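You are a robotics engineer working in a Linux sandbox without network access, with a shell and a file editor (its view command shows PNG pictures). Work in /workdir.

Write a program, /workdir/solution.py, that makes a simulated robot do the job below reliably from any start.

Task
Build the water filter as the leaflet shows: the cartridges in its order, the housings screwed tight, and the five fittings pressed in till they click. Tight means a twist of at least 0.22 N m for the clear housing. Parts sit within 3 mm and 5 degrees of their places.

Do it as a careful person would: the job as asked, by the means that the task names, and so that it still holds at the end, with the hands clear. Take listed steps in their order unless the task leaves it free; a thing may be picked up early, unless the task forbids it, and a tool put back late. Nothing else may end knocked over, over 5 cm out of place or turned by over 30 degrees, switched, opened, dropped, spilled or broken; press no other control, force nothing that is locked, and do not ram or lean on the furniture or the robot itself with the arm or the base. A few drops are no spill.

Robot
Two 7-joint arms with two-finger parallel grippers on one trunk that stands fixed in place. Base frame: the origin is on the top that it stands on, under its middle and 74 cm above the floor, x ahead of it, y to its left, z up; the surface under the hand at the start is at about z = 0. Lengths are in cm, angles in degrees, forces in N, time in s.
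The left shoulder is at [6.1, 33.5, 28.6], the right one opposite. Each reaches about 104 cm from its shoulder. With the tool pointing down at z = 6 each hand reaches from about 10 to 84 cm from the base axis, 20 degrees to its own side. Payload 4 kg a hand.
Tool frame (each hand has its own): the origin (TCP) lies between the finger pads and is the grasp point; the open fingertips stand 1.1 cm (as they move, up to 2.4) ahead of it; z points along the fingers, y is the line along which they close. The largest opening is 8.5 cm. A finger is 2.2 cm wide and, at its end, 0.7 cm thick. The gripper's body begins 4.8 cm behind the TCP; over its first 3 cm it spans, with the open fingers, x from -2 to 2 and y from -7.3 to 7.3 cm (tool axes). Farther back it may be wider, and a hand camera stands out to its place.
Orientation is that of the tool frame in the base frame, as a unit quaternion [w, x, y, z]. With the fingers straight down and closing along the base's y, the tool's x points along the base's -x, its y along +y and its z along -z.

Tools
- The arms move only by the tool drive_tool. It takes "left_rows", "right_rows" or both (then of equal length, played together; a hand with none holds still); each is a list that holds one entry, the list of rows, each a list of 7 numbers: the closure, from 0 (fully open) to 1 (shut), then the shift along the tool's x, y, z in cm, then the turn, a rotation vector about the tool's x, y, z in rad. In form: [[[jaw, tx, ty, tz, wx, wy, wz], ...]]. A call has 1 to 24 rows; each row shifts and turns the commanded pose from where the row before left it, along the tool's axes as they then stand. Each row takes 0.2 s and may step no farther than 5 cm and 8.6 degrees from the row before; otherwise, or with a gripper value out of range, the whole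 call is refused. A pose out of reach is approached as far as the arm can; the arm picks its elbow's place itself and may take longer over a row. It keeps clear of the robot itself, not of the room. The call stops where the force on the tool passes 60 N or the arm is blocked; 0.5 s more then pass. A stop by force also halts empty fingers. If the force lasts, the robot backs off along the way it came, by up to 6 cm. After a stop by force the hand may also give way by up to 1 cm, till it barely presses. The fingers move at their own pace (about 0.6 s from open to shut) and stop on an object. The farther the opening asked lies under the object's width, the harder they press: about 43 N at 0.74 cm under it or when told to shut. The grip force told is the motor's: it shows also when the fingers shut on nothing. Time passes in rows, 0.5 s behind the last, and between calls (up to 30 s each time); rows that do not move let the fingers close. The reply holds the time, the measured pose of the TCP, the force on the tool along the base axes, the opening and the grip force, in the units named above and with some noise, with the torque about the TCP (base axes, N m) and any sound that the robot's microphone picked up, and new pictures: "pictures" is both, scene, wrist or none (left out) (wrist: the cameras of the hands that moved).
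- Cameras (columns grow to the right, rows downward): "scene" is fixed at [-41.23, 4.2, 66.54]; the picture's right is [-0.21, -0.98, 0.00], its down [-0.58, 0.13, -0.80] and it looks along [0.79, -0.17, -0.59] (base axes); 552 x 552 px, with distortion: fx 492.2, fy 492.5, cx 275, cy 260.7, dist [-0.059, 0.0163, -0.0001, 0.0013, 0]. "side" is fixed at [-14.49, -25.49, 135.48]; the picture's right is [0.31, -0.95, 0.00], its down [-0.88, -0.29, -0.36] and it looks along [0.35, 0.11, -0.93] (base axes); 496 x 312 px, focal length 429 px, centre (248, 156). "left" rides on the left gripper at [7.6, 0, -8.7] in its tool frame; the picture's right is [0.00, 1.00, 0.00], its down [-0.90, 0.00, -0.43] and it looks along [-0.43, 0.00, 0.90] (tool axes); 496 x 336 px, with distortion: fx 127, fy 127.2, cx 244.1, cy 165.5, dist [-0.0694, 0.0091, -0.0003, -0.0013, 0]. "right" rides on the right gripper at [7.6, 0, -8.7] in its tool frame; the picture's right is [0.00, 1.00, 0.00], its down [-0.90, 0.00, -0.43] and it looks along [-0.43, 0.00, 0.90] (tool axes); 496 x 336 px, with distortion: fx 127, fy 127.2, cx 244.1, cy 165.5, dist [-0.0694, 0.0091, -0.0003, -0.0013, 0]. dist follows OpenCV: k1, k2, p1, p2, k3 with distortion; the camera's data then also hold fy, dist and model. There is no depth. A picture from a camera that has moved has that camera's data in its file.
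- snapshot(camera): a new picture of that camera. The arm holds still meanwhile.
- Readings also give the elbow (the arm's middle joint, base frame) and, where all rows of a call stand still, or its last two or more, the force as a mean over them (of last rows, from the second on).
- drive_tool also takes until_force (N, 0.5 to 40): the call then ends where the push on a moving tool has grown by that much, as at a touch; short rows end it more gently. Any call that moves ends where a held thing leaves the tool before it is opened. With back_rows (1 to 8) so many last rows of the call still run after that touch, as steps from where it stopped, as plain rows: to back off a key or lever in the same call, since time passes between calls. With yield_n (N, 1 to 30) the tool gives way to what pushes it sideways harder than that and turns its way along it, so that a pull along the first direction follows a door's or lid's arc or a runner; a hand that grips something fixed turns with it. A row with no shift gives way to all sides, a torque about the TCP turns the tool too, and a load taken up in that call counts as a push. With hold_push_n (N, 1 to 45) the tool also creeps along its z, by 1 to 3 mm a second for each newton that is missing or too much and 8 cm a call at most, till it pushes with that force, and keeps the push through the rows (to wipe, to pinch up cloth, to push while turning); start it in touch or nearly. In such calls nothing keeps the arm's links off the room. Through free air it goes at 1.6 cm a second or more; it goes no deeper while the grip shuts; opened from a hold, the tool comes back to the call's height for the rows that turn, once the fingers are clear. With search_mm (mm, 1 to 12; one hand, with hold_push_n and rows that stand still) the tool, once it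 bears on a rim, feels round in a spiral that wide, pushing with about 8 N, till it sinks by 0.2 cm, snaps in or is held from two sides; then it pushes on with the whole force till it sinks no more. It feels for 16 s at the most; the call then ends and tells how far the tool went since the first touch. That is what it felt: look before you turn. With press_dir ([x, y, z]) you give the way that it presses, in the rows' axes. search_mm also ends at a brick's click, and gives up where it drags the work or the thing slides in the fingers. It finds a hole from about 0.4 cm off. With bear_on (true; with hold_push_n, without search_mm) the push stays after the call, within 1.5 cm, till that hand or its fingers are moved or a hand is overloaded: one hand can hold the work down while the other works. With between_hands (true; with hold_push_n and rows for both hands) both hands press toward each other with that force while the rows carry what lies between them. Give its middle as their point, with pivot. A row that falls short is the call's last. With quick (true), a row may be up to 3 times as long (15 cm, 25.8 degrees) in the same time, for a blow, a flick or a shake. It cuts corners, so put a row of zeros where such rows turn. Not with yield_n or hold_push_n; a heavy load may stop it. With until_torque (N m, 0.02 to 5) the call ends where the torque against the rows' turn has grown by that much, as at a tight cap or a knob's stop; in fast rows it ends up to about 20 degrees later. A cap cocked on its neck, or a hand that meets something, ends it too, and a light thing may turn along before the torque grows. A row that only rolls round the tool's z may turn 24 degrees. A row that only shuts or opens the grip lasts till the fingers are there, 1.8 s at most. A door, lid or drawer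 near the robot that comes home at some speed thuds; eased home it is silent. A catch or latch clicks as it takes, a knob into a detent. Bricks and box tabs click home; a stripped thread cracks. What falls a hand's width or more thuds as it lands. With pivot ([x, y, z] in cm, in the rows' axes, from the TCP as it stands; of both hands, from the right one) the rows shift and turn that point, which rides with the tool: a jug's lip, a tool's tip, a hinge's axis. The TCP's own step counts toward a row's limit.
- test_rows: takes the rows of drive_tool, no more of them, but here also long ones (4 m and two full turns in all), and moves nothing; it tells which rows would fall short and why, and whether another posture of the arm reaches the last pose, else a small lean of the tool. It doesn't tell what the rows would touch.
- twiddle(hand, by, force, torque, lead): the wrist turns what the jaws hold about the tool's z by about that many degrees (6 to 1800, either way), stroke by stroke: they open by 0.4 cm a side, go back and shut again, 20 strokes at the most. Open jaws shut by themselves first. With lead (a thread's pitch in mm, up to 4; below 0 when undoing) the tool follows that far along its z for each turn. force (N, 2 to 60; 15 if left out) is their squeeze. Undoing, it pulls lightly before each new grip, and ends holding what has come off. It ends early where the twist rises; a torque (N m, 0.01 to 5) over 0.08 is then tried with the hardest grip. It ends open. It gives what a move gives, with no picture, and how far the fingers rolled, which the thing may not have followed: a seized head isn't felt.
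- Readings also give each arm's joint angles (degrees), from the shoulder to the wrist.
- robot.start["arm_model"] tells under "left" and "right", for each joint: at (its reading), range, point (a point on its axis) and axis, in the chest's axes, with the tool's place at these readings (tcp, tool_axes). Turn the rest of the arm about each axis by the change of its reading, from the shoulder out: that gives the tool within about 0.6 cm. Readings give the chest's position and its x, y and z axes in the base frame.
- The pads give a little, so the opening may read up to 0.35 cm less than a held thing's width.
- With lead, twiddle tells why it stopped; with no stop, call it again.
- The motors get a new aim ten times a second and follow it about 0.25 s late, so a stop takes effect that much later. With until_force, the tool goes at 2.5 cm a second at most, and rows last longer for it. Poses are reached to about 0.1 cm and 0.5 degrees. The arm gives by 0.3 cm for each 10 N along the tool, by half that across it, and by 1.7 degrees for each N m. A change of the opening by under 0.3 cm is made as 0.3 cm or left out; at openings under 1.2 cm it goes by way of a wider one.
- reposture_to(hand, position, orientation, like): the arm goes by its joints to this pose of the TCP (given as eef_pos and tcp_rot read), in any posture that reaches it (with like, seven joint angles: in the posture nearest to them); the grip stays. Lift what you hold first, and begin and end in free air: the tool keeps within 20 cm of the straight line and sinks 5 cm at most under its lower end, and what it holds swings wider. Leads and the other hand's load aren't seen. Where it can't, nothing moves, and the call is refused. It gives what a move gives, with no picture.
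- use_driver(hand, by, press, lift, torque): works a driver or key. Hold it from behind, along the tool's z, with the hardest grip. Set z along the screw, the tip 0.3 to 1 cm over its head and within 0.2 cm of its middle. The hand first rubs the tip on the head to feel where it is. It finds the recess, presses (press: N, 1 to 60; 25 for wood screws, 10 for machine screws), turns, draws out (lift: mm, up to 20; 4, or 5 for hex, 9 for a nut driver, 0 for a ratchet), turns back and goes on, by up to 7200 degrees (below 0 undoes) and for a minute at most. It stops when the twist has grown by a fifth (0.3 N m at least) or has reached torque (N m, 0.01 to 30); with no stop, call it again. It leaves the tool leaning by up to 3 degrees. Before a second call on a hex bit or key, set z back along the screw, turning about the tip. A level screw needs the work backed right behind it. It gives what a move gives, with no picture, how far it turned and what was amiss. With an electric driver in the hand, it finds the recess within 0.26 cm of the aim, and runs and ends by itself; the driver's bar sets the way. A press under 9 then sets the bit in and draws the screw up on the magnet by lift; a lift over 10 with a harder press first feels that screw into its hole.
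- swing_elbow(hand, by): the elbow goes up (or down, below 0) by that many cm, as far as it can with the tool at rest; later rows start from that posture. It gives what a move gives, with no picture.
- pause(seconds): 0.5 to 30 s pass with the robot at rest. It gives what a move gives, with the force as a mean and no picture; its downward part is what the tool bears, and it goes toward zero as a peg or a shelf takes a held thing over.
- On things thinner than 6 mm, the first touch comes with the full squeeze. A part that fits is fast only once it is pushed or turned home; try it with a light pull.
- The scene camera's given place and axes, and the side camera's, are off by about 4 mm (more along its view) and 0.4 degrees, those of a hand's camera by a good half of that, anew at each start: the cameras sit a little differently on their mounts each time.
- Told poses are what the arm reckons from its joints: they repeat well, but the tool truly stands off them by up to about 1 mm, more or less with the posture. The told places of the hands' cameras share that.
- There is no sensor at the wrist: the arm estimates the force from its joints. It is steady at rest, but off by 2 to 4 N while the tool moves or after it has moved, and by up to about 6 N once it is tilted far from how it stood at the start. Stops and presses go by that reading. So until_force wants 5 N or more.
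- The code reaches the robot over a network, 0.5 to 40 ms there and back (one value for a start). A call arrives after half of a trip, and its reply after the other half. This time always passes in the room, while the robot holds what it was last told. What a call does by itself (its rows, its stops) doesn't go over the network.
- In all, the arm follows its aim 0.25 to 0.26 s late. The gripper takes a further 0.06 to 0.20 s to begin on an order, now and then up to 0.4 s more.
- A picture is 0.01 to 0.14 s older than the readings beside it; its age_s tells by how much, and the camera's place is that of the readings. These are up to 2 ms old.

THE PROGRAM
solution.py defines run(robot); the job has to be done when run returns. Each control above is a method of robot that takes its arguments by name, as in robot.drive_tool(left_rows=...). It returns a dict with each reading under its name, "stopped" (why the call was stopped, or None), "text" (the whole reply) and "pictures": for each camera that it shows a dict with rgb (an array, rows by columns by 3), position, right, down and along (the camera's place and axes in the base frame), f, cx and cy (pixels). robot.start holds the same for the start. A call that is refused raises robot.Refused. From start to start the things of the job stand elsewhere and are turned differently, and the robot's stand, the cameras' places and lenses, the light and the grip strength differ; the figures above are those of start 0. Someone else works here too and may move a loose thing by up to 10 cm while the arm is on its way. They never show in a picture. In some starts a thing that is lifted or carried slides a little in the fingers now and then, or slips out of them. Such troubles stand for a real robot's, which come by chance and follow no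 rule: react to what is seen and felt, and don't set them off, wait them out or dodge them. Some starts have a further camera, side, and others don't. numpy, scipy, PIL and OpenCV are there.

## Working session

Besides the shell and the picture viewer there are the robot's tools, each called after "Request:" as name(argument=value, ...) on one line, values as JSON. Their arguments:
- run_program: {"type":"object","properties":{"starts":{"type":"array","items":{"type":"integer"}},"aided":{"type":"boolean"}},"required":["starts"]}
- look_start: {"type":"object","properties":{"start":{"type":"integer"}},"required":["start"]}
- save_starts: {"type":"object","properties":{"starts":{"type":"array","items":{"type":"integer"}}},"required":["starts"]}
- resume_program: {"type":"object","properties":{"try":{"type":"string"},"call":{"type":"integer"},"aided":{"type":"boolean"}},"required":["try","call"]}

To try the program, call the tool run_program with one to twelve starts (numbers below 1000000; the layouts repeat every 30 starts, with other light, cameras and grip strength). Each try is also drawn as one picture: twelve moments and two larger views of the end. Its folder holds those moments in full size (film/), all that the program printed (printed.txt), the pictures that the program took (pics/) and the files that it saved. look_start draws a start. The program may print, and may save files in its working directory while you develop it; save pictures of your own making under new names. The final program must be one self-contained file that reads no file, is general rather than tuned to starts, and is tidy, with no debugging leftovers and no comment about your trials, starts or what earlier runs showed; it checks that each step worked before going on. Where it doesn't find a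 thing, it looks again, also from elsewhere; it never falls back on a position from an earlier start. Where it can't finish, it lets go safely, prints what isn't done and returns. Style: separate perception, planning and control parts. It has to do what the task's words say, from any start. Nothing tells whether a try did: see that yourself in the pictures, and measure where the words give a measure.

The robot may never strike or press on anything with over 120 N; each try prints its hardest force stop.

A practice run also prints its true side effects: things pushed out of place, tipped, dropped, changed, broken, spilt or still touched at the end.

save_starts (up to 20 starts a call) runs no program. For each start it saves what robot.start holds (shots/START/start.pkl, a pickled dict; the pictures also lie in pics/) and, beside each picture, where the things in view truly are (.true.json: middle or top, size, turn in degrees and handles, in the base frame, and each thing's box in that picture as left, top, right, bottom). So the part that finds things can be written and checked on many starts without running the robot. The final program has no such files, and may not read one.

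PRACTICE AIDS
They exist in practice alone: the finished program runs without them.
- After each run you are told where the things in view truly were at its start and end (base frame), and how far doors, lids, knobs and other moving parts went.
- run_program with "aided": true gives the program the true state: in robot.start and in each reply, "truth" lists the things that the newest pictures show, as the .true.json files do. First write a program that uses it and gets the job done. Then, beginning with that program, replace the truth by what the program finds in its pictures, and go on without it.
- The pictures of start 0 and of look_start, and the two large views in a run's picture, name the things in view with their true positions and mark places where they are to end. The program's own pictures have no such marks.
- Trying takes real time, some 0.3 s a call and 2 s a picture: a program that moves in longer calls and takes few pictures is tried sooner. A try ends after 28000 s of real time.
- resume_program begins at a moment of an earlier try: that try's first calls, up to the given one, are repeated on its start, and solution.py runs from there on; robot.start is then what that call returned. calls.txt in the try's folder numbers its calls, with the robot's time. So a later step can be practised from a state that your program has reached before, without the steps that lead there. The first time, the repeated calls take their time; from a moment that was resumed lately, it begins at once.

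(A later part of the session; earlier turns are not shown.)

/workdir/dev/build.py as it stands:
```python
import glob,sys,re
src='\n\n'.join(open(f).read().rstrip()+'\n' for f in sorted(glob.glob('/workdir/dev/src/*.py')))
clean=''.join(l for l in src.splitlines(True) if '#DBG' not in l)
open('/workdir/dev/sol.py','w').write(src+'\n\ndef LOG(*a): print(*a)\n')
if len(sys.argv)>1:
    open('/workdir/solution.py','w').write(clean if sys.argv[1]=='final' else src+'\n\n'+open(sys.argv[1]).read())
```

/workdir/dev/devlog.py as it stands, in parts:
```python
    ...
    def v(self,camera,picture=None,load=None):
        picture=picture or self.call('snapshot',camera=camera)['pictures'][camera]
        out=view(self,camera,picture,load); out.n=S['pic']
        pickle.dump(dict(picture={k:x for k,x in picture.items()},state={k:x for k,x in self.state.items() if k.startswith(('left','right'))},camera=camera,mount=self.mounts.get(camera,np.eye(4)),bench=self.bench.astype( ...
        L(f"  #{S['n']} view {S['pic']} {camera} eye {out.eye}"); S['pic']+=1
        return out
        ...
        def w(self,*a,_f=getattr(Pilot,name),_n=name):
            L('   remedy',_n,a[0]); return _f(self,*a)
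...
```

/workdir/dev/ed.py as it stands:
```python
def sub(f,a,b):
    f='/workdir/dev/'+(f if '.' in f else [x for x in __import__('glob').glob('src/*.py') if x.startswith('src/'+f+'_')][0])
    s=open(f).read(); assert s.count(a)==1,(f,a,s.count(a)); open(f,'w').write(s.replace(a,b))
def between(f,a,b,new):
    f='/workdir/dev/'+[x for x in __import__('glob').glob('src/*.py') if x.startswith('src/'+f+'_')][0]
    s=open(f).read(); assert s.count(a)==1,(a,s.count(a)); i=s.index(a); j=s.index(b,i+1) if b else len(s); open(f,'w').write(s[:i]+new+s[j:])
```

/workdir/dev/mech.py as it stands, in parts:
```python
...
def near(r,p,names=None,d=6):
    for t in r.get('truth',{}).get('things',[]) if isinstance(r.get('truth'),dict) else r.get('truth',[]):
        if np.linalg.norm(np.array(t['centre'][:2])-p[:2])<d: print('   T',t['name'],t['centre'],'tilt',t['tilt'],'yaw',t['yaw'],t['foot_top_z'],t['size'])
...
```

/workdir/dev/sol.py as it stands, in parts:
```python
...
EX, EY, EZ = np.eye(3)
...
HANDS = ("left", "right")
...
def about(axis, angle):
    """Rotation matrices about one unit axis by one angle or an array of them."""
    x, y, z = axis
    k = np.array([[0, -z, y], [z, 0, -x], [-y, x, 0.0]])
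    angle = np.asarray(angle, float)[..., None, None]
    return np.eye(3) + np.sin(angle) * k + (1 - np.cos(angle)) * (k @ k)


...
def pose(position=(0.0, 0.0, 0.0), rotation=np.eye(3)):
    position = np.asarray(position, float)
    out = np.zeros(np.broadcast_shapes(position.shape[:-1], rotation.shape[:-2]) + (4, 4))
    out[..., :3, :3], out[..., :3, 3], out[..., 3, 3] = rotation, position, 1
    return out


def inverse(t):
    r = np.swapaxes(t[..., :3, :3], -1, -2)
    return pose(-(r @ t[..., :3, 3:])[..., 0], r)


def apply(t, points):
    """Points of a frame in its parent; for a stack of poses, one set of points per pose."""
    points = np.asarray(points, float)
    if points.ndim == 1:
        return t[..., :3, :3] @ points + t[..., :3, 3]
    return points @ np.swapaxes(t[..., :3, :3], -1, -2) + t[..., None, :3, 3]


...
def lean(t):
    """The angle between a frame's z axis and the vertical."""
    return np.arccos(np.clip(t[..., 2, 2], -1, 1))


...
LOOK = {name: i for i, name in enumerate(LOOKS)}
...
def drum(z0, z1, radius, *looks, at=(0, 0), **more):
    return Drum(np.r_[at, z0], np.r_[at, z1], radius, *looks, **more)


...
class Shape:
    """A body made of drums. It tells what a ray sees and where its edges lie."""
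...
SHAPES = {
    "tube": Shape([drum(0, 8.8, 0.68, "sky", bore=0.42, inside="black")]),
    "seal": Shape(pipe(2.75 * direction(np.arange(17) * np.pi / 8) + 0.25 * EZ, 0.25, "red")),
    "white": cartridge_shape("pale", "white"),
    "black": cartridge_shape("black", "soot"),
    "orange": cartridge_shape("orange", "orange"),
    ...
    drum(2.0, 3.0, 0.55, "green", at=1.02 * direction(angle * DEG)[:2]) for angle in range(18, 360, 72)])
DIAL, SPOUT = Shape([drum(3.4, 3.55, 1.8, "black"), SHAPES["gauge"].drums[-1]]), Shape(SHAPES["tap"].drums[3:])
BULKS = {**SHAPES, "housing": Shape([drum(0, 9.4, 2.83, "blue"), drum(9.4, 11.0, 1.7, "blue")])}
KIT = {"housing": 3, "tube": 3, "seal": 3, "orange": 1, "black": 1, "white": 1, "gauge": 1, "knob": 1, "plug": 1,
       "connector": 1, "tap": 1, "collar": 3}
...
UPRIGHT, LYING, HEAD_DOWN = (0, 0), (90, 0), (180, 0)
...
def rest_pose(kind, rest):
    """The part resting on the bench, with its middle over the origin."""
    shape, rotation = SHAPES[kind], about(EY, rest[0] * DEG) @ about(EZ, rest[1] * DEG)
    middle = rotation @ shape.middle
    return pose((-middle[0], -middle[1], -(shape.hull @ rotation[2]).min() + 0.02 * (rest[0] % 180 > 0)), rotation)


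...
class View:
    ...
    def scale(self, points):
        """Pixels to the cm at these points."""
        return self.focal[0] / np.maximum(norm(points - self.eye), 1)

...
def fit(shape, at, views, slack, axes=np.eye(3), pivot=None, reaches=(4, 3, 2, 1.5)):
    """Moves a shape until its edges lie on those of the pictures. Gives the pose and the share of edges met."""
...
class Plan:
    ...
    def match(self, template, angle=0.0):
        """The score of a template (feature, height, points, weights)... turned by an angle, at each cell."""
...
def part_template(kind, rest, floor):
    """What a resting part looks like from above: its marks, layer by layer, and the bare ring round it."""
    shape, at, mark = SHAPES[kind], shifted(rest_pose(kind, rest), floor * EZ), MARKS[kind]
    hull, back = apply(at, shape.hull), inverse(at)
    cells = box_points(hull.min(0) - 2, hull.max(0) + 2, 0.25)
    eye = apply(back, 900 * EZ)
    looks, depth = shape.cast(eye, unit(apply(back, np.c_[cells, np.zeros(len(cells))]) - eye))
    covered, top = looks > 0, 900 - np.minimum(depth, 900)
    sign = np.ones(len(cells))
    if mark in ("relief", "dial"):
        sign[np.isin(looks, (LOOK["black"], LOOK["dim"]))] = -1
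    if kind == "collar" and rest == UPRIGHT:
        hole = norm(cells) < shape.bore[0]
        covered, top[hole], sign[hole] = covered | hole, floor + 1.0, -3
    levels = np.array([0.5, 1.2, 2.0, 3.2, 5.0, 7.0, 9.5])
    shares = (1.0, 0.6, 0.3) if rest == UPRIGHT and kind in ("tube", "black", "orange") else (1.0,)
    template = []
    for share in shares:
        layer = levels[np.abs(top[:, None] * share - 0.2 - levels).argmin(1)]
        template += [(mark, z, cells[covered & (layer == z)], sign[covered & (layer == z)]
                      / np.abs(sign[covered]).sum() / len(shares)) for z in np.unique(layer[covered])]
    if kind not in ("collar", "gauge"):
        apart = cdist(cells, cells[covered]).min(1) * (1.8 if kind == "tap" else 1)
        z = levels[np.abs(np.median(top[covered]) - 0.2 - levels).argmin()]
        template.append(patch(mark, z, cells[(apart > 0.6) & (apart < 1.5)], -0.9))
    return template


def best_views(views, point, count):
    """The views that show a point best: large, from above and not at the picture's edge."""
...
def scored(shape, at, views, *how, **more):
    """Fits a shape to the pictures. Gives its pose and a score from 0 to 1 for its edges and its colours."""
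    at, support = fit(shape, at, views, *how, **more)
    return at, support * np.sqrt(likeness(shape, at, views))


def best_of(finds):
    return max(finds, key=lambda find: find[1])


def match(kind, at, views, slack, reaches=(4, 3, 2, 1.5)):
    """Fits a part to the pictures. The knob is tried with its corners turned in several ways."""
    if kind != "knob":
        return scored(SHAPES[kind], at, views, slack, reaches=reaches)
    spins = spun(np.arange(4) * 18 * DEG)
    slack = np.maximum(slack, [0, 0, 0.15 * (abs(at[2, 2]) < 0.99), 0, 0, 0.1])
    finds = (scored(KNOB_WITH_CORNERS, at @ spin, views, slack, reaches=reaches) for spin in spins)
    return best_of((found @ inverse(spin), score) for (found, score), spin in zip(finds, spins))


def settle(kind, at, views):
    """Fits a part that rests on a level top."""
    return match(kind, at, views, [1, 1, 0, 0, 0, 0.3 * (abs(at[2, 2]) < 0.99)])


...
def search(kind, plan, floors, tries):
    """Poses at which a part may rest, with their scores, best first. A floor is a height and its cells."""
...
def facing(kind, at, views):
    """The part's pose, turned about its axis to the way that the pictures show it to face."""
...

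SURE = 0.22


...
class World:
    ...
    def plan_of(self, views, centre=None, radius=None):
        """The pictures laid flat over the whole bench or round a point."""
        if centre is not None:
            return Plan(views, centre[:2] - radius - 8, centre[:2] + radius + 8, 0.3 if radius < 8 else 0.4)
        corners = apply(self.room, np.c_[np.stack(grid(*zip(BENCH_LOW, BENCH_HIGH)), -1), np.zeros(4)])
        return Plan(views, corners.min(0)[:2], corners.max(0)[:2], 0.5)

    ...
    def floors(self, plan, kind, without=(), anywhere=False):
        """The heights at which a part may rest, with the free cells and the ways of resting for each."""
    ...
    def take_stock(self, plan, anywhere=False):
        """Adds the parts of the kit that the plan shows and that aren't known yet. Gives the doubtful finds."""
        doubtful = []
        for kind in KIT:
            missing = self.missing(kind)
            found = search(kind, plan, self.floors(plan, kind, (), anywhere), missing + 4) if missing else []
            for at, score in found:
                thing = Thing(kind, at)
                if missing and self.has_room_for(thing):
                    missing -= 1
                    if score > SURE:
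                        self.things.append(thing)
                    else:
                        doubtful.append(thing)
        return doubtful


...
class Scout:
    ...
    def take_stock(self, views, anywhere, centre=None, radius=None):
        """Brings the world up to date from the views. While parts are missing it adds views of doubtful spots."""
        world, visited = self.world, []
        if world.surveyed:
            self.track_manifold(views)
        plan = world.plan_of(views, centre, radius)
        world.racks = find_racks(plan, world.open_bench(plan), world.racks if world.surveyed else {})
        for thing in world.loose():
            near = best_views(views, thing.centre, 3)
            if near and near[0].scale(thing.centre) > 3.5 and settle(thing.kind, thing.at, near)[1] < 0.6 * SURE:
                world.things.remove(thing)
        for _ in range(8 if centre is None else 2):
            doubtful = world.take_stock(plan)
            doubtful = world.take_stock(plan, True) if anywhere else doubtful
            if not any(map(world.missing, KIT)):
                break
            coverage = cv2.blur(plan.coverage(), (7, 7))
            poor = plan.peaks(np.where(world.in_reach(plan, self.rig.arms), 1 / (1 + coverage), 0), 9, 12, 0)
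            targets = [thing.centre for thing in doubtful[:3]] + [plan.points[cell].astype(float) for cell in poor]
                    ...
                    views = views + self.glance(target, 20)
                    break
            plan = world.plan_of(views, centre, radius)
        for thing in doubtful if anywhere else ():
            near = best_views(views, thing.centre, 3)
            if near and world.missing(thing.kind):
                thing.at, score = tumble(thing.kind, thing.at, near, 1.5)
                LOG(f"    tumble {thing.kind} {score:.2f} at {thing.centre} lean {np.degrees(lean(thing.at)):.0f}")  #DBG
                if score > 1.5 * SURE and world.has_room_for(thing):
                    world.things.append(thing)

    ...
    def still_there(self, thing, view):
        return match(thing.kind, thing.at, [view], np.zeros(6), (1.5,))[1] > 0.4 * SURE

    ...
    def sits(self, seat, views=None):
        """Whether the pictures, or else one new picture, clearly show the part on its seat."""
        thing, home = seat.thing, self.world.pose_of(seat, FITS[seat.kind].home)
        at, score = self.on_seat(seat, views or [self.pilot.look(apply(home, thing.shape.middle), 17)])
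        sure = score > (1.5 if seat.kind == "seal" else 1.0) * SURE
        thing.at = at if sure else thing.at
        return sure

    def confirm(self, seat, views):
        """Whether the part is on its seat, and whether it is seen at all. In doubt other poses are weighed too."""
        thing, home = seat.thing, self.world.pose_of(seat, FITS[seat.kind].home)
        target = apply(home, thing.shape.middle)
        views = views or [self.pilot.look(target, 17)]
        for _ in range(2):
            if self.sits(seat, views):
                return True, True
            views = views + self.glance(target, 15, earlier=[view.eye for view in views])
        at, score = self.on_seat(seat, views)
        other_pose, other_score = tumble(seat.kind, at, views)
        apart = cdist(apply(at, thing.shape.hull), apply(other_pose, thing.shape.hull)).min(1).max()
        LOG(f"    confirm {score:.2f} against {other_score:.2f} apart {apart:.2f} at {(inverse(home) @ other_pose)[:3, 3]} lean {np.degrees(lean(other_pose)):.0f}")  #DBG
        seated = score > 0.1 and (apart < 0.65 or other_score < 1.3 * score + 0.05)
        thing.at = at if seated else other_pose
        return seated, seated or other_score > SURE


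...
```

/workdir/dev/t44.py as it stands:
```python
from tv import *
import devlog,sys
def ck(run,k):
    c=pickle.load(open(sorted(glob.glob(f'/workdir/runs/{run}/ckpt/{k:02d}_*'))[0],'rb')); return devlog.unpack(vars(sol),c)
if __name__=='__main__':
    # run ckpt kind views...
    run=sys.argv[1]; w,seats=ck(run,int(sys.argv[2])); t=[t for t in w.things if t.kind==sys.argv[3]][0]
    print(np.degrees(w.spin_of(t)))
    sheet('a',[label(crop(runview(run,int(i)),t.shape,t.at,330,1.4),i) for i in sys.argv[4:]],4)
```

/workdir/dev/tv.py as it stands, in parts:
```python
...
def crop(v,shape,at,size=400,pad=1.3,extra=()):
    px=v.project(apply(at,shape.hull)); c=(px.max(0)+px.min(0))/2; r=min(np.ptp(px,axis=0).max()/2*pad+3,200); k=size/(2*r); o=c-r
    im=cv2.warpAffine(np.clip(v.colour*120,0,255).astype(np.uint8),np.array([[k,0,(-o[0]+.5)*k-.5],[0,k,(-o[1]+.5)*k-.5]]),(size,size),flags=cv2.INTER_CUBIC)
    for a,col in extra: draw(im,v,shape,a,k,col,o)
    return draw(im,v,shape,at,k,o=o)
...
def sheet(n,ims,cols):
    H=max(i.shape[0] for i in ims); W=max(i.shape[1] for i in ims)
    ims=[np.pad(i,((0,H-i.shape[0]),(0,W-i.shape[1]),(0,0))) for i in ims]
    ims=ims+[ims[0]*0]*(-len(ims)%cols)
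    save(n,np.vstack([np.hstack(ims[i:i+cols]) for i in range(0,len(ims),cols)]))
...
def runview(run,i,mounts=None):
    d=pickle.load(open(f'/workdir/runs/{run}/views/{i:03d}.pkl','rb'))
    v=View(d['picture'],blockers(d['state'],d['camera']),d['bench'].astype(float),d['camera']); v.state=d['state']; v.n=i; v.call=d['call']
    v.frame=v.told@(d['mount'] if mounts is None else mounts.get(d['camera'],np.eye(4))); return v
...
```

```bash
cd /workdir/runs/029_start27; awk '/^ *#[0-9]/{n=$1} /PRINT/{print n, substr($0,7,130)}' log.txt | uniq -f1 -c; cd /workdir/dev; ./lg 029_start27 735 830 | cut -c1-170
```

```text
      1 #227 the tube of socket 2: the part is no longer where it was
      1 #344 the orange cartridge of socket 3: the grip missed
      1 #354 the orange cartridge of socket 3: the part is no longer where it was
      1 #379 the orange cartridge of socket 3: it doesn't go down onto its seat
      1 #505 the collar of socket 1: it doesn't find the way onto its seat
      1 #553 the collar of socket 2: the part is no longer where it was
      2 #657 the collar of socket 2: it doesn't find the way onto its seat
      1 #747 the collar of socket 2: the part slipped out
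      1 #795 the collar of socket 3: the part is no longer where it was
      2 #811 the collar of socket 3: the grip missed
      5 #840 the collar of socket 3: the part is no longer where it was
      1 #892 GAVE UP the collar of socket 3
      1 #1311 Not done: the collar of socket 3, the housing of socket 3.
#735 l n7 t1146 p[18.72,0.63,14.16] F[0.3,1.7,9.1] w3.04
hop 18 aim [0. 0.03] landed [0.04 -0.1 11.31] force 9.1
#736 l n7 t1148 p[18.62,0.68,14.16] F[-1.0,0.9,10.5] w3.04
hop 19 aim [-0.17 0.05] landed [-0.06 -0.04 11.31] force 10.5
#737 l n7 t1150 p[18.72,0.85,14.18] F[-1.3,0.3,12.1] w3.04
hop 20 aim [-0.03 0.28] landed [0.04 0.12 11.33] force 12.1
#738 l n7 t1152 p[18.54,0.86,14.17] F[-0.5,0.7,8.1] w3.04
hop 21 aim [-0.18 0.27] landed [-0.14 0.14 11.32] force 8.1
#739 l n7 t1154 p[18.76,0.62,14.15] F[-1.1,-1.4,8.3] w3.04
hop 22 aim [0.04 0.03] landed [0.07 -0.1 11.3 ] force 8.3
#740 l n7 t1156 p[18.64,0.54,14.19] F[1.3,0.2,11.0] w3.04
hop 23 aim [-0.13 -0.03] landed [-0.04 -0.18 11.34] force 11.0
#741 l n7 t1158 p[18.81,0.76,14.17] F[0.7,0.0,10.8] w3.04
hop 24 aim [0.1 0.21] landed [0.12 0.04 11.32] force 10.8
#742 l n4 {uf7.0} t1159 p[18.83,0.8,14.16] F[1.4,1.4,1.7] w3.04 !r4 touch; the commanded pose now lies on the row's line,as far along as the tool got
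entered True [0.14 0.07 11.31] force [1.4 1.4 1.7]
PRINT the collar of socket 2: it doesn't find the way onto its seat
#743 l n1 t1160 p[18.73,0.88,18.68] F[-0.6,0.7,0.5] w3.04
#744 l n6 t1162 p[10.94,-17.09,7.4] F[-0.1,2.0,2.6] w3.04
#745 view 124 left
in hand 0.23 free 0.23 change [-0. 0. 0.] pitch 0.0 width 3.04
#746 l n1 t1162 p[10.89,-16.91,6.21] F[-0.6,-0.4,1.8] w0.0 !r1 the held thing left the tool
#747 l n6 {uf7.0} t1164 p[10.94,-16.9,5.62] F[1.5,-1.7,1.6] w0.0 !r3 touch; the commanded pose now lies on the row's line,as far along as the tool got
PRINT the collar of socket 2: the part slipped out
#748 l n2 t1164 p[10.95,-16.81,10.64] F[1.0,-1.9,1.4] w0.0
#749 l n2 t1166 p[12.14,-14.84,16.79] F[0.7,0.3,1.6] w0.0
#750 view 125 left
#751 l n3 t1168 p[23.99,-16.77,11.41] F[2.4,0.3,0.6] w0.0
#752 view 126 left
#753 l n9 t1171 p[42.1,16.62,24.15] F[-1.6,-0.6,0.2] w0.0
#754 r n15 t1175 p[27.4,-39.26,8.85] F[-0.2,0.7,0.5] w5.15
#755 view 127 right
locate collar score 0.78 newest 0.71 lean 0 at [31.14 -36.09 0.6 ] moved [-0.01 -0.16 0. ]
#756 r n4 t1176 p[31.22,-36.17,8.29] F[-1.3,1.4,-0.2] w5.15
#757 view 128 right
leaning 0.70 lean 6
locate collar score 0.73 newest 0.63 lean 0 at [31.17 -36.08 0.6 ] moved [0.03 0. -0. ]
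take collar right cost 5.1 pitch 0 width 3.04 open 5.2 via None
#758 r n1 t1177 p[31.17,-35.99,7.95] F[-0.3,1.5,0.3] w5.15
#759 r n9 {uf8.0} t1180 p[31.16,-36.08,4.02] F[0.6,0.8,1.1] w5.15
#760 r n6 {uf8.0} t1182 p[31.19,-36.1,2.73] F[0.8,1.3,1.0] w5.15
#761 r n1 t1183 p[31.18,-36.09,2.72] F[1.2,1.2,1.8] w3.08
grasp width 3.08 of 3.04 error [-0.01 0. 0.03] force [1.2 1.2 1.8] grip 56.3
#762 r n4 t1184 p[31.1,-36.08,7.23] F[0.0,1.3,0.9] w3.08
#763 r n9 t1187 p[19.42,-7.39,17.37] F[-0.3,1.2,0.6] w3.08
#764 view 129 right
#765 r n3 t1188 p[25.73,3.29,17.39] F[-1.1,0.0,1.4] w3.08
#766 view 130 right
in hand 0.37 free 0.37 change [-0. -0. -0.] pitch -0.0 width 3.08
#767 r n2 t1189 p[18.54,0.15,16.3] F[-1.4,1.5,0.4] w3.08
#768 view 131 right
in hand 0.33 free 0.33 change [-0. 0. -0.] pitch -0.0 width 3.08
mouth support 0.42 off axis [-0.07 0.04] singles [0.01 -0.03]0.43 [0.05 0.08]0.43 [-0.04 0.02]0.69
#769 r n1 t1190 p[18.54,0.18,15.74] F[1.0,-0.4,-0.2] w3.08
#770 r n2 {uf7.0} t1191 p[18.56,0.23,15.23] F[1.4,1.6,1.5] w3.08
#771 r n2 {uf7.0} t1192 p[18.49,0.23,14.67] F[-0.3,0.6,2.0] w3.08
lined up [-0.05 0.02 11.95] lean 0.1
#772 r n8 {uf7.0} t1194 p[18.52,0.31,14.33] F[1.2,1.0,1.6] w3.08 !r6 touch; the commanded pose now lies on the row's line,as far along as the tool got
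entered True [-0.02 0.1 11.61] force [1.2 1. 1.6]
#773 r n1 t1195 p[18.54,0.25,15.03] F[-0.9,1.3,1.9] w3.08
#774 r n7 t1197 p[18.57,0.19,14.33] F[-1.6,0.9,8.7] w3.08
hop 0 aim [0.02 -0.02] landed [0.04 -0.01 11.61] force 8.7
#775 r n7 t1199 p[18.54,0.12,14.04] F[-0.3,1.3,1.9] w3.08
hop 1 aim [-0.02 -0.02] landed [0.01 -0.09 11.32] force 1.9
#776 r n4 {uf7.0} t1200 p[18.51,0.1,13.52] F[0.1,2.2,2.4] w3.08
entered False [-0.03 -0.11 10.8 ] force [0.1 2.2 2.4]
#777 r n1 {uf7.0} t1201 p[18.5,0.1,13.29] F[-0.2,0.7,1.3] w3.08
#778 r n4 {uf7.0} t1202 p[18.52,0.05,12.73] F[0.2,-0.4,5.8] w3.08
down [-0.04 -0.08 10.01] force [0.2 -0.4 5.8] tips 10.35
#779 r n1 t1204 p[18.51,0.04,12.73] F[0.5,0.7,1.1] w4.64
#780 r n4 t1205 p[18.52,0.07,18.02] F[2.0,1.6,0.3] w4.64
#781 r n1 t1206 p[22.24,-1.96,18.63] F[0.4,1.1,1.0] w4.64
#782 view 132 right
inspect collar score 0.53 off [-0.09 -0.05 -0. ] lean 0.0
#783 pause r n0 {'seconds': 0.5} t1207 p[22.23,-1.97,18.62] F[0.2,1.0,0.9] w4.64
SEAT 11 the collar of socket 3 call 783 t 1207 cpu 97
#784 l n5 t1212 p[40.76,7.97,7.35] F[0.4,-0.4,2.0] w5.23
#785 view 133 left
locate collar score 0.11 newest 0.11 lean 90 at [43.69 0.77 1.51] moved [0.06 -0.02 0. ]
#786 r n10 t1214 p[44.73,-32.97,24.5] F[-1.6,1.9,1.8] w4.64
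#787 r n4 t1217 p[42.4,-50.32,23.94] F[-0.1,2.7,1.4] w4.64
#788 l n3 t1218 p[48.84,0.54,9.54] F[-2.7,1.9,1.9] w5.23
#789 view 134 left
leaning 0.00 lean 65
locate collar score 0.09 newest 0.06 lean 90 at [43.56 0.83 1.51] moved [-0.06 0.05 0. ]
#790 l n5 t1220 p[49.82,2.87,8.65] F[-0.6,1.1,2.2] w5.23
#791 view 135 left
leaning 0.06 lean 23
locate collar score 0.09 newest 0.12 lean 90 at [43.49 1.05 1.51] moved [-0.13 0.26 -0. ]
#792 l n3 t1221 p[43.5,3.69,16.85] F[-2.0,1.1,1.9] w5.23
#793 view 136 left
#794 l n5 t1223 p[37.32,12.48,11.32] F[-0.8,-0.4,1.7] w5.23
#795 view 137 left
PRINT the collar of socket 3: the part is no longer where it was
#796 l n7 t1226 p[50.78,-4.27,6.35] F[0.7,-0.5,0.8] w5.23
#797 view 138 left
locate collar score 0.22 newest 0.20 lean 0 at [53.64 -11.41 0.6 ] moved [-0.1 -0.1 0. ]
#798 l n2 t1228 p[53.62,-11.37,8.25] F[-1.2,0.5,2.0] w5.23
#799 view 139 left
leaning 0.00 lean 6
locate collar score 0.22 newest 0.20 lean 0 at [53.69 -11.44 0.6 ] moved [0.05 -0.03 -0. ]
#800 l n12 t1232 p[52.77,-3.83,6.42] F[-1.6,1.5,3.0] w5.23
#801 view 140 left
#802 l n8 t1235 p[48.59,-7.14,7.77] F[1.8,-0.3,2.3] w5.23
#803 view 141 left
leaning 0.28 lean 13
locate collar score 0.24 newest 0.25 lean 0 at [54.12 -11.22 0.6 ] moved [0.48 0.19 -0. ]
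#804 l n3 t1237 p[54.15,-11.27,8.28] F[1.4,-0.2,2.4] w5.23
#805 view 142 left
leaning 0.17 lean 1
locate collar score 0.24 newest 0.21 lean 0 at [54.17 -11.25 0.6 ] moved [0.05 -0.03 -0. ]
take collar left cost 4.1 pitch 0 width 3.04 open 5.2 via None
#806 l n1 t1238 p[54.15,-11.21,7.96] F[-1.3,2.0,0.7] w5.23
#807 l n9 {uf8.0} t1240 p[54.15,-11.25,3.92] F[1.5,-1.9,1.9] w5.23
#808 l n5 {uf8.0} t1242 p[54.19,-11.24,2.75] F[-0.4,3.0,2.1] w5.23
#809 l n1 t1243 p[54.3,-11.36,3.3] F[0.5,0.6,6.7] w0.0
grasp width 0.00 of 3.04 error [0.06 0.16 -0.55] force [0.5 0.6 6.7] grip 47.0
#810 l n1 t1245 p[54.28,-11.34,3.3] F[-0.2,1.3,0.9] w4.02
#811 l n4 t1246 p[54.15,-11.22,8.33] F[-0.3,1.8,-0.9] w4.02
PRINT the collar of socket 3: the grip missed
#812 l n8 t1248 p[48.06,-15.93,6.32] F[0.7,1.0,0.7] w5.26
#813 view 143 left
locate collar score 0.23 newest 0.23 lean 0 at [53.18 -10.83 0.6 ] moved [-0.98 0.42 0. ]
#814 l n2 t1250 p[53.08,-10.91,8.3] F[-0.3,1.5,0.6] w5.26
#815 view 144 left
leaning 0.00 lean 15
locate collar score 0.21 newest 0.15 lean 0 at [53.16 -10.81 0.6 ] moved [-0.02 0.02 -0. ]
#816 l n8 t1253 p[42.31,16.67,23.88] F[-0.2,-0.3,2.3] w5.26
#817 r n10 t1256 p[54.45,-17.32,7.81] F[0.8,2.3,2.3] w4.64
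#818 view 145 right
#819 r n3 t1258 p[48.33,-6.7,7.73] F[0.1,1.1,1.4] w4.64
#820 view 146 right
leaning 0.26 lean 15
locate collar score 0.25 newest 0.24 lean 0 at [53.46 -10.49 0.6 ] moved [0.27 0.34 0. ]
#821 r n10 t1262 p[62.51,-30.11,45.28] F[0.9,2.6,1.5] w4.64
#822 r n2 t1262 p[63.28,-33.52,54.02] F[0.2,1.8,1.7] w4.64
#823 l n8 t1265 p[53.52,-10.6,8.22] F[-0.6,0.8,1.5] w5.26
#824 view 147 left
leaning 0.26 lean 15
locate collar score 0.22 newest 0.13 lean 0 at [53.43 -10.51 0.6 ] moved [-0.02 -0.02 0. ]
take collar left cost 4.1 pitch 0 width 3.04 open 5.2 via None
#825 l n1 t1266 p[53.46,-10.35,7.98] F[-1.1,1.5,1.5] w5.26
#826 l n9 {uf8.0} t1269 p[53.49,-10.56,3.94] F[1.0,-0.1,2.9] w5.26
#827 l n5 {uf8.0} t1270 p[53.36,-10.43,2.76] F[-0.5,-0.7,2.7] w5.26
#828 l n1 t1272 p[53.5,-10.57,3.29] F[0.9,1.5,6.4] w0.0
grasp width 0.00 of 3.04 error [-0.08 0.04 -0.54] force [0.9 1.5 6.4] grip 46.9
#829 l n1 t1273 p[53.49,-10.55,3.29] F[0.3,0.9,1.6] w4.1
#830 l n4 t1274 p[53.4,-10.41,8.34] F[0.7,1.2,2.2] w4.1
PRINT the collar of socket 3: the grip missed
```

```bash
cd /workdir/dev; cat t32.py; ./lg 029_start27 535 660 s | cut -c1-150 | grep -v "^hop [1-9]" | head -70; python3 t32.py 029 27:125:10.9,-17,0.6,9 27:126:10.9,-17,0.6,9 27:133:43.6,0.8,1,5 27:136:43.6,0.8,1,16 27:137:43.6,0.8,1,16 27:138:53.6,-11.4,0.6,5 27:141:53.6,-11.4,0.6,5 27:146:53.6,-11.4,0.6,5
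```

```text
from tv import *
import sys
ims=[]
for a in sys.argv[2:]:
    run,i,c=a.split(':'); v=runview(sys.argv[1]+'_start'+run,int(i)); c=[float(x) for x in c.split(',')]
    ims.append(label(around(v,c[:3],c[3] if len(c)>3 else 9,330),run+':'+i))
sheet('a',ims,min(4,len(ims)))
inspect collar score 0.26 off [-0.04 -0.06 0. ] lean 0.0
SEAT 10 the collar of socket 2 call 539 t 815 cpu 88
locate collar score 0.22 newest 0.19 lean 0 at [60.94 -6.93 0.6 ] moved [0.07 0.04 -0. ]
leaning 0.18 lean 5
locate collar score 0.18 newest 0.14 lean 0 at [60.82 -6.95 0.6 ] moved [-0.04 0.02 0. ]
leaning 0.13 lean 10
locate collar score 0.20 newest 0.20 lean 0 at [60.82 -6.91 0.6 ] moved [-0.04 0.05 0. ]
remedy raise_elbow right
PRINT the collar of socket 2: the part is no longer where it was
locate collar score 0.70 newest 0.64 lean 0 at [19.22 -29.8 0.6 ] moved [-0.01 -0. -0. ]
leaning 0.72 lean 5
locate collar score 0.71 newest 0.70 lean 0 at [19.2 -29.76 0.6 ] moved [-0.02 0.04 -0. ]
take collar left cost 5.6 pitch 15 width 3.04 open 5.2 via None
grasp width 3.08 of 3.04 error [0.05 -0.04 -0.09] force [0.9 1.6 4.6] grip 56.6
remedy raise_elbow left
in hand 0.31 free 0.31 change [0. 0. 0.] pitch 0.0 width 3.08
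in hand 0.23 free 0.23 change [0. 0. 0.] pitch 0.0 width 3.08
mouth support 0.46 off axis [-0.06 0.03] singles [0. -0.03]0.43 [-0.01 0.02]0.51 [0. 0.]0.00
lined up [-0.02 0.01 12. ] lean 0.3
#576 l n9 {uf7.0} t869 p[18.94,0.28,14.5] F[0.5,-0.1,2.5] w3.08 !r7 touch; the commanded pose now lies on the row's line,as far along as the tool got
entered True [-0.01 -0.09 11.6 ] force [0.5 -0.1 2.5]
hop 0 aim [0.02 0.01] landed [0.09 -0.12 11.6 ] force 9.5
#603 l n6 {uf7.0} t919 p[19.05,0.49,14.48] F[-0.1,0.6,2.4] w3.08 !r4 touch; the commanded pose now lies on the row's line,as far along as the tool got
entered True [0.1 0.12 11.58] force [-0.1 0.6 2.4]
hop 0 aim [-0.02 -0.02] landed [0.04 -0.1 11.58] force 11.2
#630 l n6 {uf7.0} t970 p[19.1,0.38,14.48] F[-0.4,2.0,2.0] w3.08 !r4 touch; the commanded pose now lies on the row's line,as far along as the tool got
entered True [0.15 0.01 11.58] force [-0.4 2. 2. ]
hop 0 aim [-0.02 -0.02] landed [0.12 -0.12 11.58] force 9.7
#657 l n6 {uf7.0} t1020 p[18.85,0.24,14.49] F[0.4,2.0,1.8] w3.04 !r3 touch; the commanded pose now lies on the row's line,as far along as the tool got
entered True [-0.1 -0.13 11.59] force [0.4 2. 1.8]
PRINT the collar of socket 2: it doesn't find the way onto its seat
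in hand 0.27 free 0.27 change [0. 0. 0.] pitch 0.0 width 3.04
```

View /workdir/v/a.png

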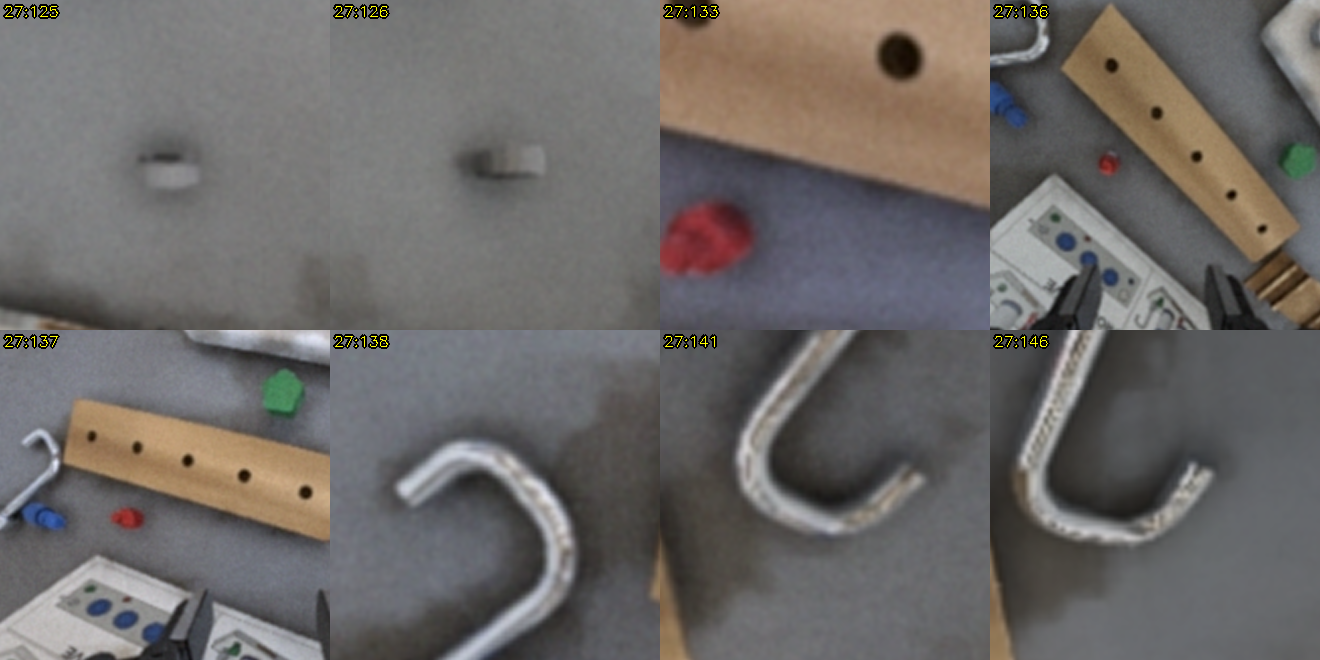

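```bash
cd /workdir/dev; cat > t55.py <<'E'
import re,glob,collections,numpy as np
R=collections.defaultdict(list); P=collections.defaultdict(list)
for f in sorted(glob.glob('/workdir/runs/02[89]_*/log.txt')):
    pend=[]
    for l in open(f):
        m=re.search(r'locate (\w+) score ([\d.]+) newest ([\d.]+) lean (\d+)',l)
        if m: pend.append((m[1],float(m[2]),int(m[4]),f.split('/')[3]))
        m=re.search(r'grasp width ([\d.]+) of ([\d.]+)',l)
        if m and pend:
            ok=abs(float(m[1])-float(m[2]))<.5; (R if ok else P)[pend[-1][0]].append(pend[-1]); pend=[]
        if 'no longer' in l or 'SEAT' in l: pend=[]
for k in R:
    s=sorted(R[k],key=lambda x:x[1]); print(k,len(s),'median %.2f'%s[len(s)//2][1],[(x[1],x[2],x[3][-2:]) for x in s[:6]],'MISS',[(x[1],x[2],x[3][-2:]) for x in P[k]])
print([(x[1],x[2]) for x in R['collar'] if x[2]>20])
E
python3 t55.py; cat > t56.py <<'E'
from t44 import *
run='029_start27'; w,seats=ck(run,11); print([(t.centre,t.built) for t in w.things if t.kind=='collar'])
for k in (0,9,10): print(k,[(t.centre,t.built) for t in ck(run,k)[0].things if t.kind=='collar'])
V=[runview(run,i) for i in (125,126)]; c=np.array([10.9,-17,0.]); plan=w.plan_of(V,c,14)
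for at,s in search('collar',plan,w.floors(plan,'collar',(),True),5): print(at[:3,3],np.degrees(lean(at)).round(),'%.2f'%s)
E
python3 t56.py
```

```text
seal 75 median 0.65 [(0.51, 0, '26'), (0.53, 0, '12'), (0.53, 0, '12'), (0.53, 0, '22'), (0.53, 0, '49'), (0.56, 0, '12')] MISS [(0.29, 0, '19'), (0.29, 0, '19'), (0.26, 0, '19'), (0.32, 0, '19'), (0.29, 0, '19'), (0.28, 0, '19'), (0.3, 0, '19')]
tube 72 median 0.56 [(0.31, 0, '46'), (0.32, 0, '14'), (0.32, 0, '29'), (0.35, 0, '21'), (0.37, 0, '25'), (0.38, 0, '14')] MISS []
white 24 median 0.59 [(0.25, 0, '46'), (0.36, 0, '25'), (0.39, 0, '27'), (0.45, 0, '23'), (0.48, 0, '24'), (0.48, 0, '43')] MISS []
black 24 median 0.77 [(0.52, 0, '21'), (0.55, 0, '19'), (0.56, 0, '12'), (0.56, 0, '46'), (0.58, 0, '29'), (0.62, 0, '22')] MISS []
orange 25 median 0.61 [(0.37, 0, '27'), (0.44, 0, '46'), (0.49, 0, '23'), (0.5, 0, '16'), (0.51, 0, '14'), (0.56, 0, '12')] MISS [(0.43, 0, '27')]
collar 76 median 0.76 [(0.56, 0, '17'), (0.58, 0, '14'), (0.59, 0, '15'), (0.61, 0, '15'), (0.61, 0, '46'), (0.65, 0, '29')] MISS [(0.25, 0, '15'), (0.24, 0, '27'), (0.22, 0, '27'), (0.56, 0, '46')]
housing 143 median 0.42 [(0.24, 90, '26'), (0.26, 0, '46'), (0.27, 90, '21'), (0.27, 0, '46'), (0.33, 0, '12'), (0.33, 0, '12')] MISS []
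plug 54 median 0.75 [(0.48, 0, '15'), (0.57, 90, '18'), (0.58, 90, '12'), (0.61, 90, '19'), (0.62, 90, '12'), (0.64, 180, '13')] MISS []
gauge 22 median 0.68 [(0.46, 0, '26'), (0.47, 0, '46'), (0.51, 0, '15'), (0.53, 0, '22'), (0.55, 0, '20'), (0.55, 0, '28')] MISS []
connector 38 median 0.68 [(0.49, 90, '26'), (0.53, 90, '43'), (0.54, 69, '29'), (0.56, 90, '29'), (0.58, 90, '46'), (0.59, 90, '24')] MISS []
tap 27 median 0.47 [(0.24, 93, '14'), (0.34, 95, '22'), (0.35, 94, '14'), (0.37, 92, '26'), (0.39, 93, '21'), (0.4, 93, '26')] MISS []
knob 39 median 0.48 [(0.22, 180, '44'), (0.29, 180, '21'), (0.3, 62, '15'), (0.3, 180, '20'), (0.31, 60, '12'), (0.33, 180, '28')] MISS [(0.3, 0, '21')]
[]
[(array([12.28,  6.35, 10.6 ]), True), (array([43.62,  0.78,  1.51]), False), (array([18.44,  0.12, 10.6 ]), True)]
0 [(array([ 19.23, -29.8 ,   0.6 ]), False), (array([ 33.42, -22.11,   0.6 ]), False), (array([60.86, -6.97,  0.6 ]), False)]
9 [(array([ 19.23, -29.8 ,   0.6 ]), False), (array([ 33.42, -22.11,   0.6 ]), False), (array([60.86, -6.97,  0.6 ]), False)]
10 [(array([ 19.23, -29.8 ,   0.6 ]), False), (array([12.35,  6.44, 10.6 ]), True), (array([60.86, -6.97,  0.6 ]), False)]
[ 31.16 -35.93  -0.  ] 0.0 0.60
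[ 25.26 -13.35   4.31] 90.0 0.43
[ 29.53 -10.74   4.31] 90.0 0.32
[11.21  2.21  4.31] 90.0 0.25
[13.99 -6.93  1.51] 90.0 0.24
[11.9  -4.48  1.51] 90.0 0.22
[ 21.44 -15.64   1.51] 90.0 0.20
[ 29.43 -13.24   2.8 ] 0.0 0.20
[14.98 -6.09 -0.  ] 0.0 0.20
[ 19.89 -12.95   1.51] 90.0 0.17
[ 29.82 -16.07   4.31] 90.0 0.16
[15.68 -8.64  1.51] 90.0 0.15
[16.53 -4.59  2.8 ] 0.0 0.15
[ 21.49 -13.68  -0.  ] 0.0 0.15
[ 32.01 -13.02   2.8 ] 0.0 0.13
[13.91 -4.39  2.8 ] 0.0 0.11
[ 25.44 -17.57  -0.  ] 0.0 0.09
[ 19.17 -10.39   0.  ] 0.0 0.07
[ 31.58 -14.69   4.31] 90.0 0.06
```

```bash
cd /workdir/dev; cat > e4.py <<'E'
from ed import *
sub('d','''    if mark in ("relief", "dial"):
        sign[np.isin(looks, (LOOK["black"], LOOK["dim"]))] = -1
    if kind == "collar" and rest == UPRIGHT:
''','''    sign[(looks == LOOK["black"]) & (mark == "dial")] = -1
    ring = kind == "collar" and rest == UPRIGHT
    if ring:
''')
sub('d','''    if kind not in ("collar", "gauge"):''','''    if not ring and kind != "gauge":''')
E
PYTHONPATH=. python3 e4.py; python3 build.py; cat > t56.py <<'E'
from t44 import *
run='029_start27'; w,seats=ck(run,11)
V=[runview(run,i) for i in (125,126)]; c=np.array([10.9,-17,0.]); plan=w.plan_of(V,c,14); ims=[]
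for at,s in search('collar',plan,w.floors(plan,'collar',(),True),5)[:6]:
    print(at[:3,3],apply(inverse(w.manifold),at[:3,3]),np.degrees(lean(at)).round(),'%.2f'%s,[round(match('collar',at,[v],np.zeros(6),(1.5,))[1],2) for v in V],len(best_views(V,at[:3,3],4)))
    ims+=[crop(v,SHAPES['collar'],at,200,2.5) for v in V]
sheet('a',ims,6)
E
python3 t56.py
```

```text
[ 31.16 -35.93  -0.  ] [ 34.5 -16.5   0. ] 0.0 0.60 [np.float64(0.61), np.float64(0.6)] 2
[-11.03   4.13   2.71] [-23.64 -18.17   2.71] 90.0 0.22 [np.float64(0.37), np.float64(0.06)] 2
[ 10.63 -17.48   1.51] [  6.95 -18.04   1.51] 90.0 0.21 [np.float64(0.14), np.float64(0.31)] 2
[ 27.61 -14.05   4.31] [16.49 -3.59  4.31] 90.0 0.20 [np.float64(0.21), np.float64(0.0)] 1
[ 29.43 -13.24   2.8 ] [17.2  -1.72  2.8 ] 0.0 0.20 [np.float64(0.17), np.float64(0.0)] 1
[14.98 -6.09 -0.  ] [ 1.94 -6.93  0.  ] 0.0 0.20 [np.float64(0.0), np.float64(0.18)] 1
```

View /workdir/v/a.png

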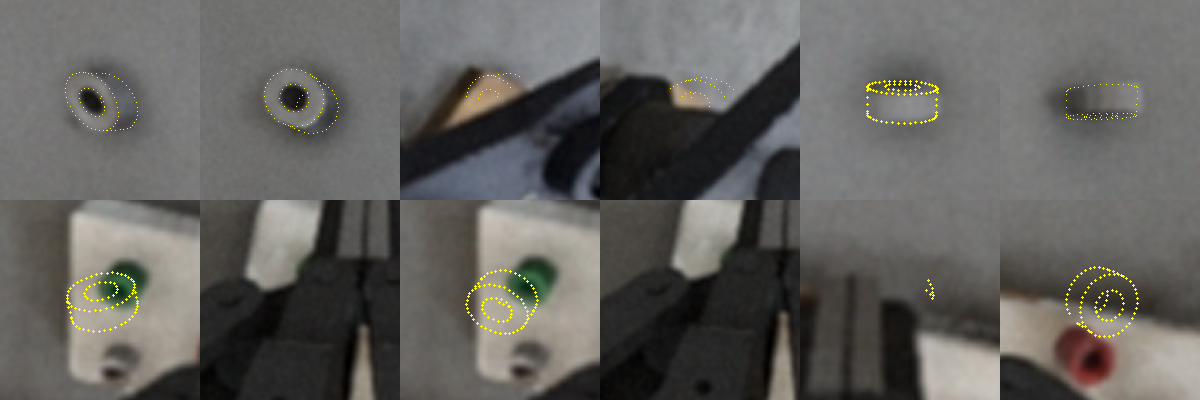

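```bash
cd /workdir/dev; cat > t57.py <<'E'
from t44 import *
run='029_start27'; V=[runview(run,i) for i in (125,126)]; ims=[]
for looks in (('dim','grey'),('grey','dim'),('pale','dim'),('grey','black'),('chrome','chrome')):
    sh=Shape([drum(0,1.2,1.52,*looks,bore=.74,inside='black')])
    f=[fit(sh,pose((10.9,-17.1,0),about(EZ,a))@rest_pose('collar',LYING),V,[1,1,0,0,0,.3]) for a in np.arange(8)*np.pi/8]
    at,s=best_of(f); print(looks,np.array([x[1] for x in f]),apply(at,sh.middle),at[:3,2],[round(fit(sh,at,[v],np.zeros(6),reaches=(1.5,))[1],2) for v in V])
    if looks[0]=='grey':ims+=[crop(v,sh,at,260,1.8) for v in V]
sheet('a',ims,4)
E
python3 t57.py; grep -l "collar.* lean \(8\|9\)[0-9] " /workdir/runs/0*/log.txt; grep -h "locate collar.* lean \(8\|9\)[0-9] " /workdir/runs/0*/log.txt | head -20
```

```text
('dim', 'grey') [0.12 0.19 0.23 0.23 0.13 0.13 0.11 0.12] [ 10.96 -16.98   1.51] [ 0.55  0.84 -0.  ] [0.14, 0.33]
('grey', 'dim') [0.24 0.5  0.5  0.5  0.48 0.13 0.17 0.13] [ 10.8  -16.97   1.51] [0.58 0.81 0.  ] [0.52, 0.49]
('pale', 'dim') [0.24 0.5  0.5  0.5  0.48 0.13 0.17 0.13] [ 10.8  -16.97   1.51] [0.58 0.81 0.  ] [0.52, 0.49]
('grey', 'black') [0.23 0.51 0.52 0.51 0.46 0.14 0.19 0.1 ] [ 10.76 -16.95   1.51] [0.57 0.82 0.  ] [0.53, 0.51]
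('chrome', 'chrome') [0.19 0.22 0.35 0.33 0.33 0.14 0.13 0.12] [ 10.86 -16.98   1.51] [0.56 0.83 0.  ] [0.31, 0.4]
/workdir/runs/029_start27/log.txt
    locate collar score 0.11 newest 0.11 lean 90 at [43.69  0.77  1.51] moved [ 0.06 -0.02  0.  ]
    locate collar score 0.09 newest 0.06 lean 90 at [43.56  0.83  1.51] moved [-0.06  0.05  0.  ]
    locate collar score 0.09 newest 0.12 lean 90 at [43.49  1.05  1.51] moved [-0.13  0.26 -0.  ]
```

View /workdir/v/a.png

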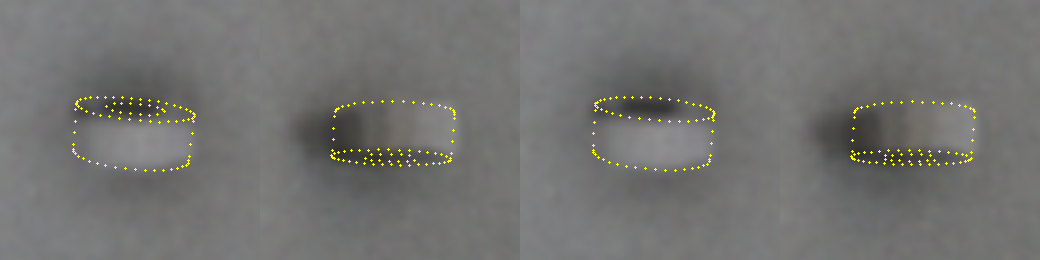

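```bash
cd /workdir/dev; cat > e5.py <<'E'
from ed import *
sub('b','''DIAL, SPOUT =''','''COLLAR_ON_EDGE = Shape([replace(SHAPES["collar"].drums[0], side="grey", ends="dim")])
DIAL, SPOUT =''')
sub('d','''    """Fits a part to the pictures. The knob is tried with its corners turned in several ways."""
    if kind != "knob":
        return scored(SHAPES[kind], at, views, slack, reaches=reaches)
''','''    """Fits a part to the pictures. The knob is tried with its corners turned in several ways."""
    if kind != "knob":
        on_edge = kind == "collar" and abs(at[2, 2]) < 0.6
        return scored(COLLAR_ON_EDGE if on_edge else SHAPES[kind], at, views, slack, reaches=reaches)
''')
sub('f','''SURE = 0.22
''','''# The score from which a part counts as seen. A collar has no colour, so that stray edges suit it more easily.
SURE = {**dict.fromkeys(KIT, 0.22), "collar": 0.38}
''')
sub('f','if score > SURE:','if score > SURE[kind]:')
sub('i','''            if near and near[0].scale(thing.centre) > 3.5 and settle(thing.kind, thing.at, near)[1] < 0.6 * SURE:
''','''            if near and near[0].scale(thing.centre) > 3.5 and settle(thing.kind, thing.at, near)[1] < 0.13:
''')
sub('i','if score > 1.5 * SURE and world','if score > SURE[thing.kind] + 0.11 and world')
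sub('i','''        if score > SURE:
            thing.at = facing(kind, at, views)
        return score > SURE
''','''        if score > SURE[kind]:
            thing.at = facing(kind, at, views)
        return score > SURE[kind]
''')
sub('i','> 0.4 * SURE','> 0.4 * SURE[thing.kind]')
sub('i','''        sure = score > (1.5 if seat.kind == "seal" else 1.0) * SURE
''','''        sure = score > (0.33 if seat.kind == "seal" else 0.22)
''')
sub('i','other_score > SURE','other_score > SURE[seat.kind]')
E
PYTHONPATH=. python3 e5.py; python3 build.py; grep -n "SURE" src/*.py | grep -v "SURE\["; ./lg 029_start27 0 60 | grep -c view; cat > t56.py <<'E'
from t44 import *
import re
for run in sys.argv[1:]:
    w,seats=ck(run,0); n=0
    for l in open(f'/workdir/runs/{run}/log.txt'):
        m=re.search(r' view (\d+) ',l)
        if m: n=int(m[1])
        if 'SEAT' in l: break
    V=[runview(run,i) for i in range(1,n)]; V=[v for v in V if v.camera in HANDS]
    plan=w.plan_of(V); cs=[t for t in w.things if t.kind=='collar']
    print(run,len(V),[(at[:2,3].round().astype(int).tolist(),round(float(s),2)) for at,s in search('collar',plan,w.floors(plan,'collar',cs),7)[:6]])
E
python3 t56.py 029_start27 029_start24 029_start25 029_start26 029_start28 029_start29 029_start43 029_start44 029_start45 029_start46 029_start47 029_start49
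```

```text
src/f_world.py:6:SURE = {**dict.fromkeys(KIT, 0.22), "collar": 0.38}
23
029_start27 18 [([19, -30], 0.54), ([33, -22], 0.4), ([58, -7], 0.21), ([61, -7], 0.18), ([54, -12], 0.17), ([-10, 4], 0.15)]
029_start24 19 [([23, -43], 0.63), ([12, -3], 0.48), ([12, -20], 0.38), ([1, -26], 0.27), ([-1, -25], 0.22), ([-9, 0], 0.21)]
029_start25 19 [([33, -36], 0.72), ([2, -11], 0.66), ([16, -10], 0.51), ([4, -11], 0.24), ([52, -4], 0.09), ([23, 48], 0.09)]
029_start26 19 [([17, -35], 0.71), ([41, -22], 0.56), ([23, -14], 0.41), ([50, 13], 0.26), ([52, 12], 0.21), ([11, 35], 0.09)]
029_start28 18 [([12, -22], 0.64), ([6, -9], 0.64), ([57, -30], 0.53), ([27, -36], 0.2), ([31, 20], 0.15), ([39, 37], 0.06)]
029_start29 18 [([56, -25], 0.55), ([46, -37], 0.53), ([9, 6], 0.52), ([47, -3], 0.22), ([53, 15], 0.13), ([53, 18], 0.13)]
029_start43 18 [([46, -50], 0.59), ([26, -26], 0.46), ([37, -34], 0.31), ([74, 7], 0.26), ([73, -27], 0.21), ([-10, -1], 0.15)]
029_start44 18 [([15, -30], 0.73), ([40, -31], 0.7), ([8, 10], 0.51), ([48, -19], 0.2), ([2, -28], 0.16), ([41, 51], 0.12)]
029_start45 19 [([25, -26], 0.56), ([9, 11], 0.43), ([10, 4], 0.4), ([34, -20], 0.18), ([37, -17], 0.14)]
029_start46 20 [([34, -7], 0.49), ([35, -23], 0.49), ([53, -10], 0.19), ([48, 59], 0.17), ([50, -2], 0.15), ([-7, -5], 0.11)]
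029_start47 18 [([15, -44], 0.76), ([33, -47], 0.68), ([49, -32], 0.6), ([12, -33], 0.15), ([24, -38], 0.14), ([70, -41], 0.12)]
029_start49 21 [([50, -26], 0.63), ([35, -28], 0.57), ([26, -25], 0.53), ([41, 0], 0.17), ([37, -7], 0.12), ([11, 13], 0.07)]
```

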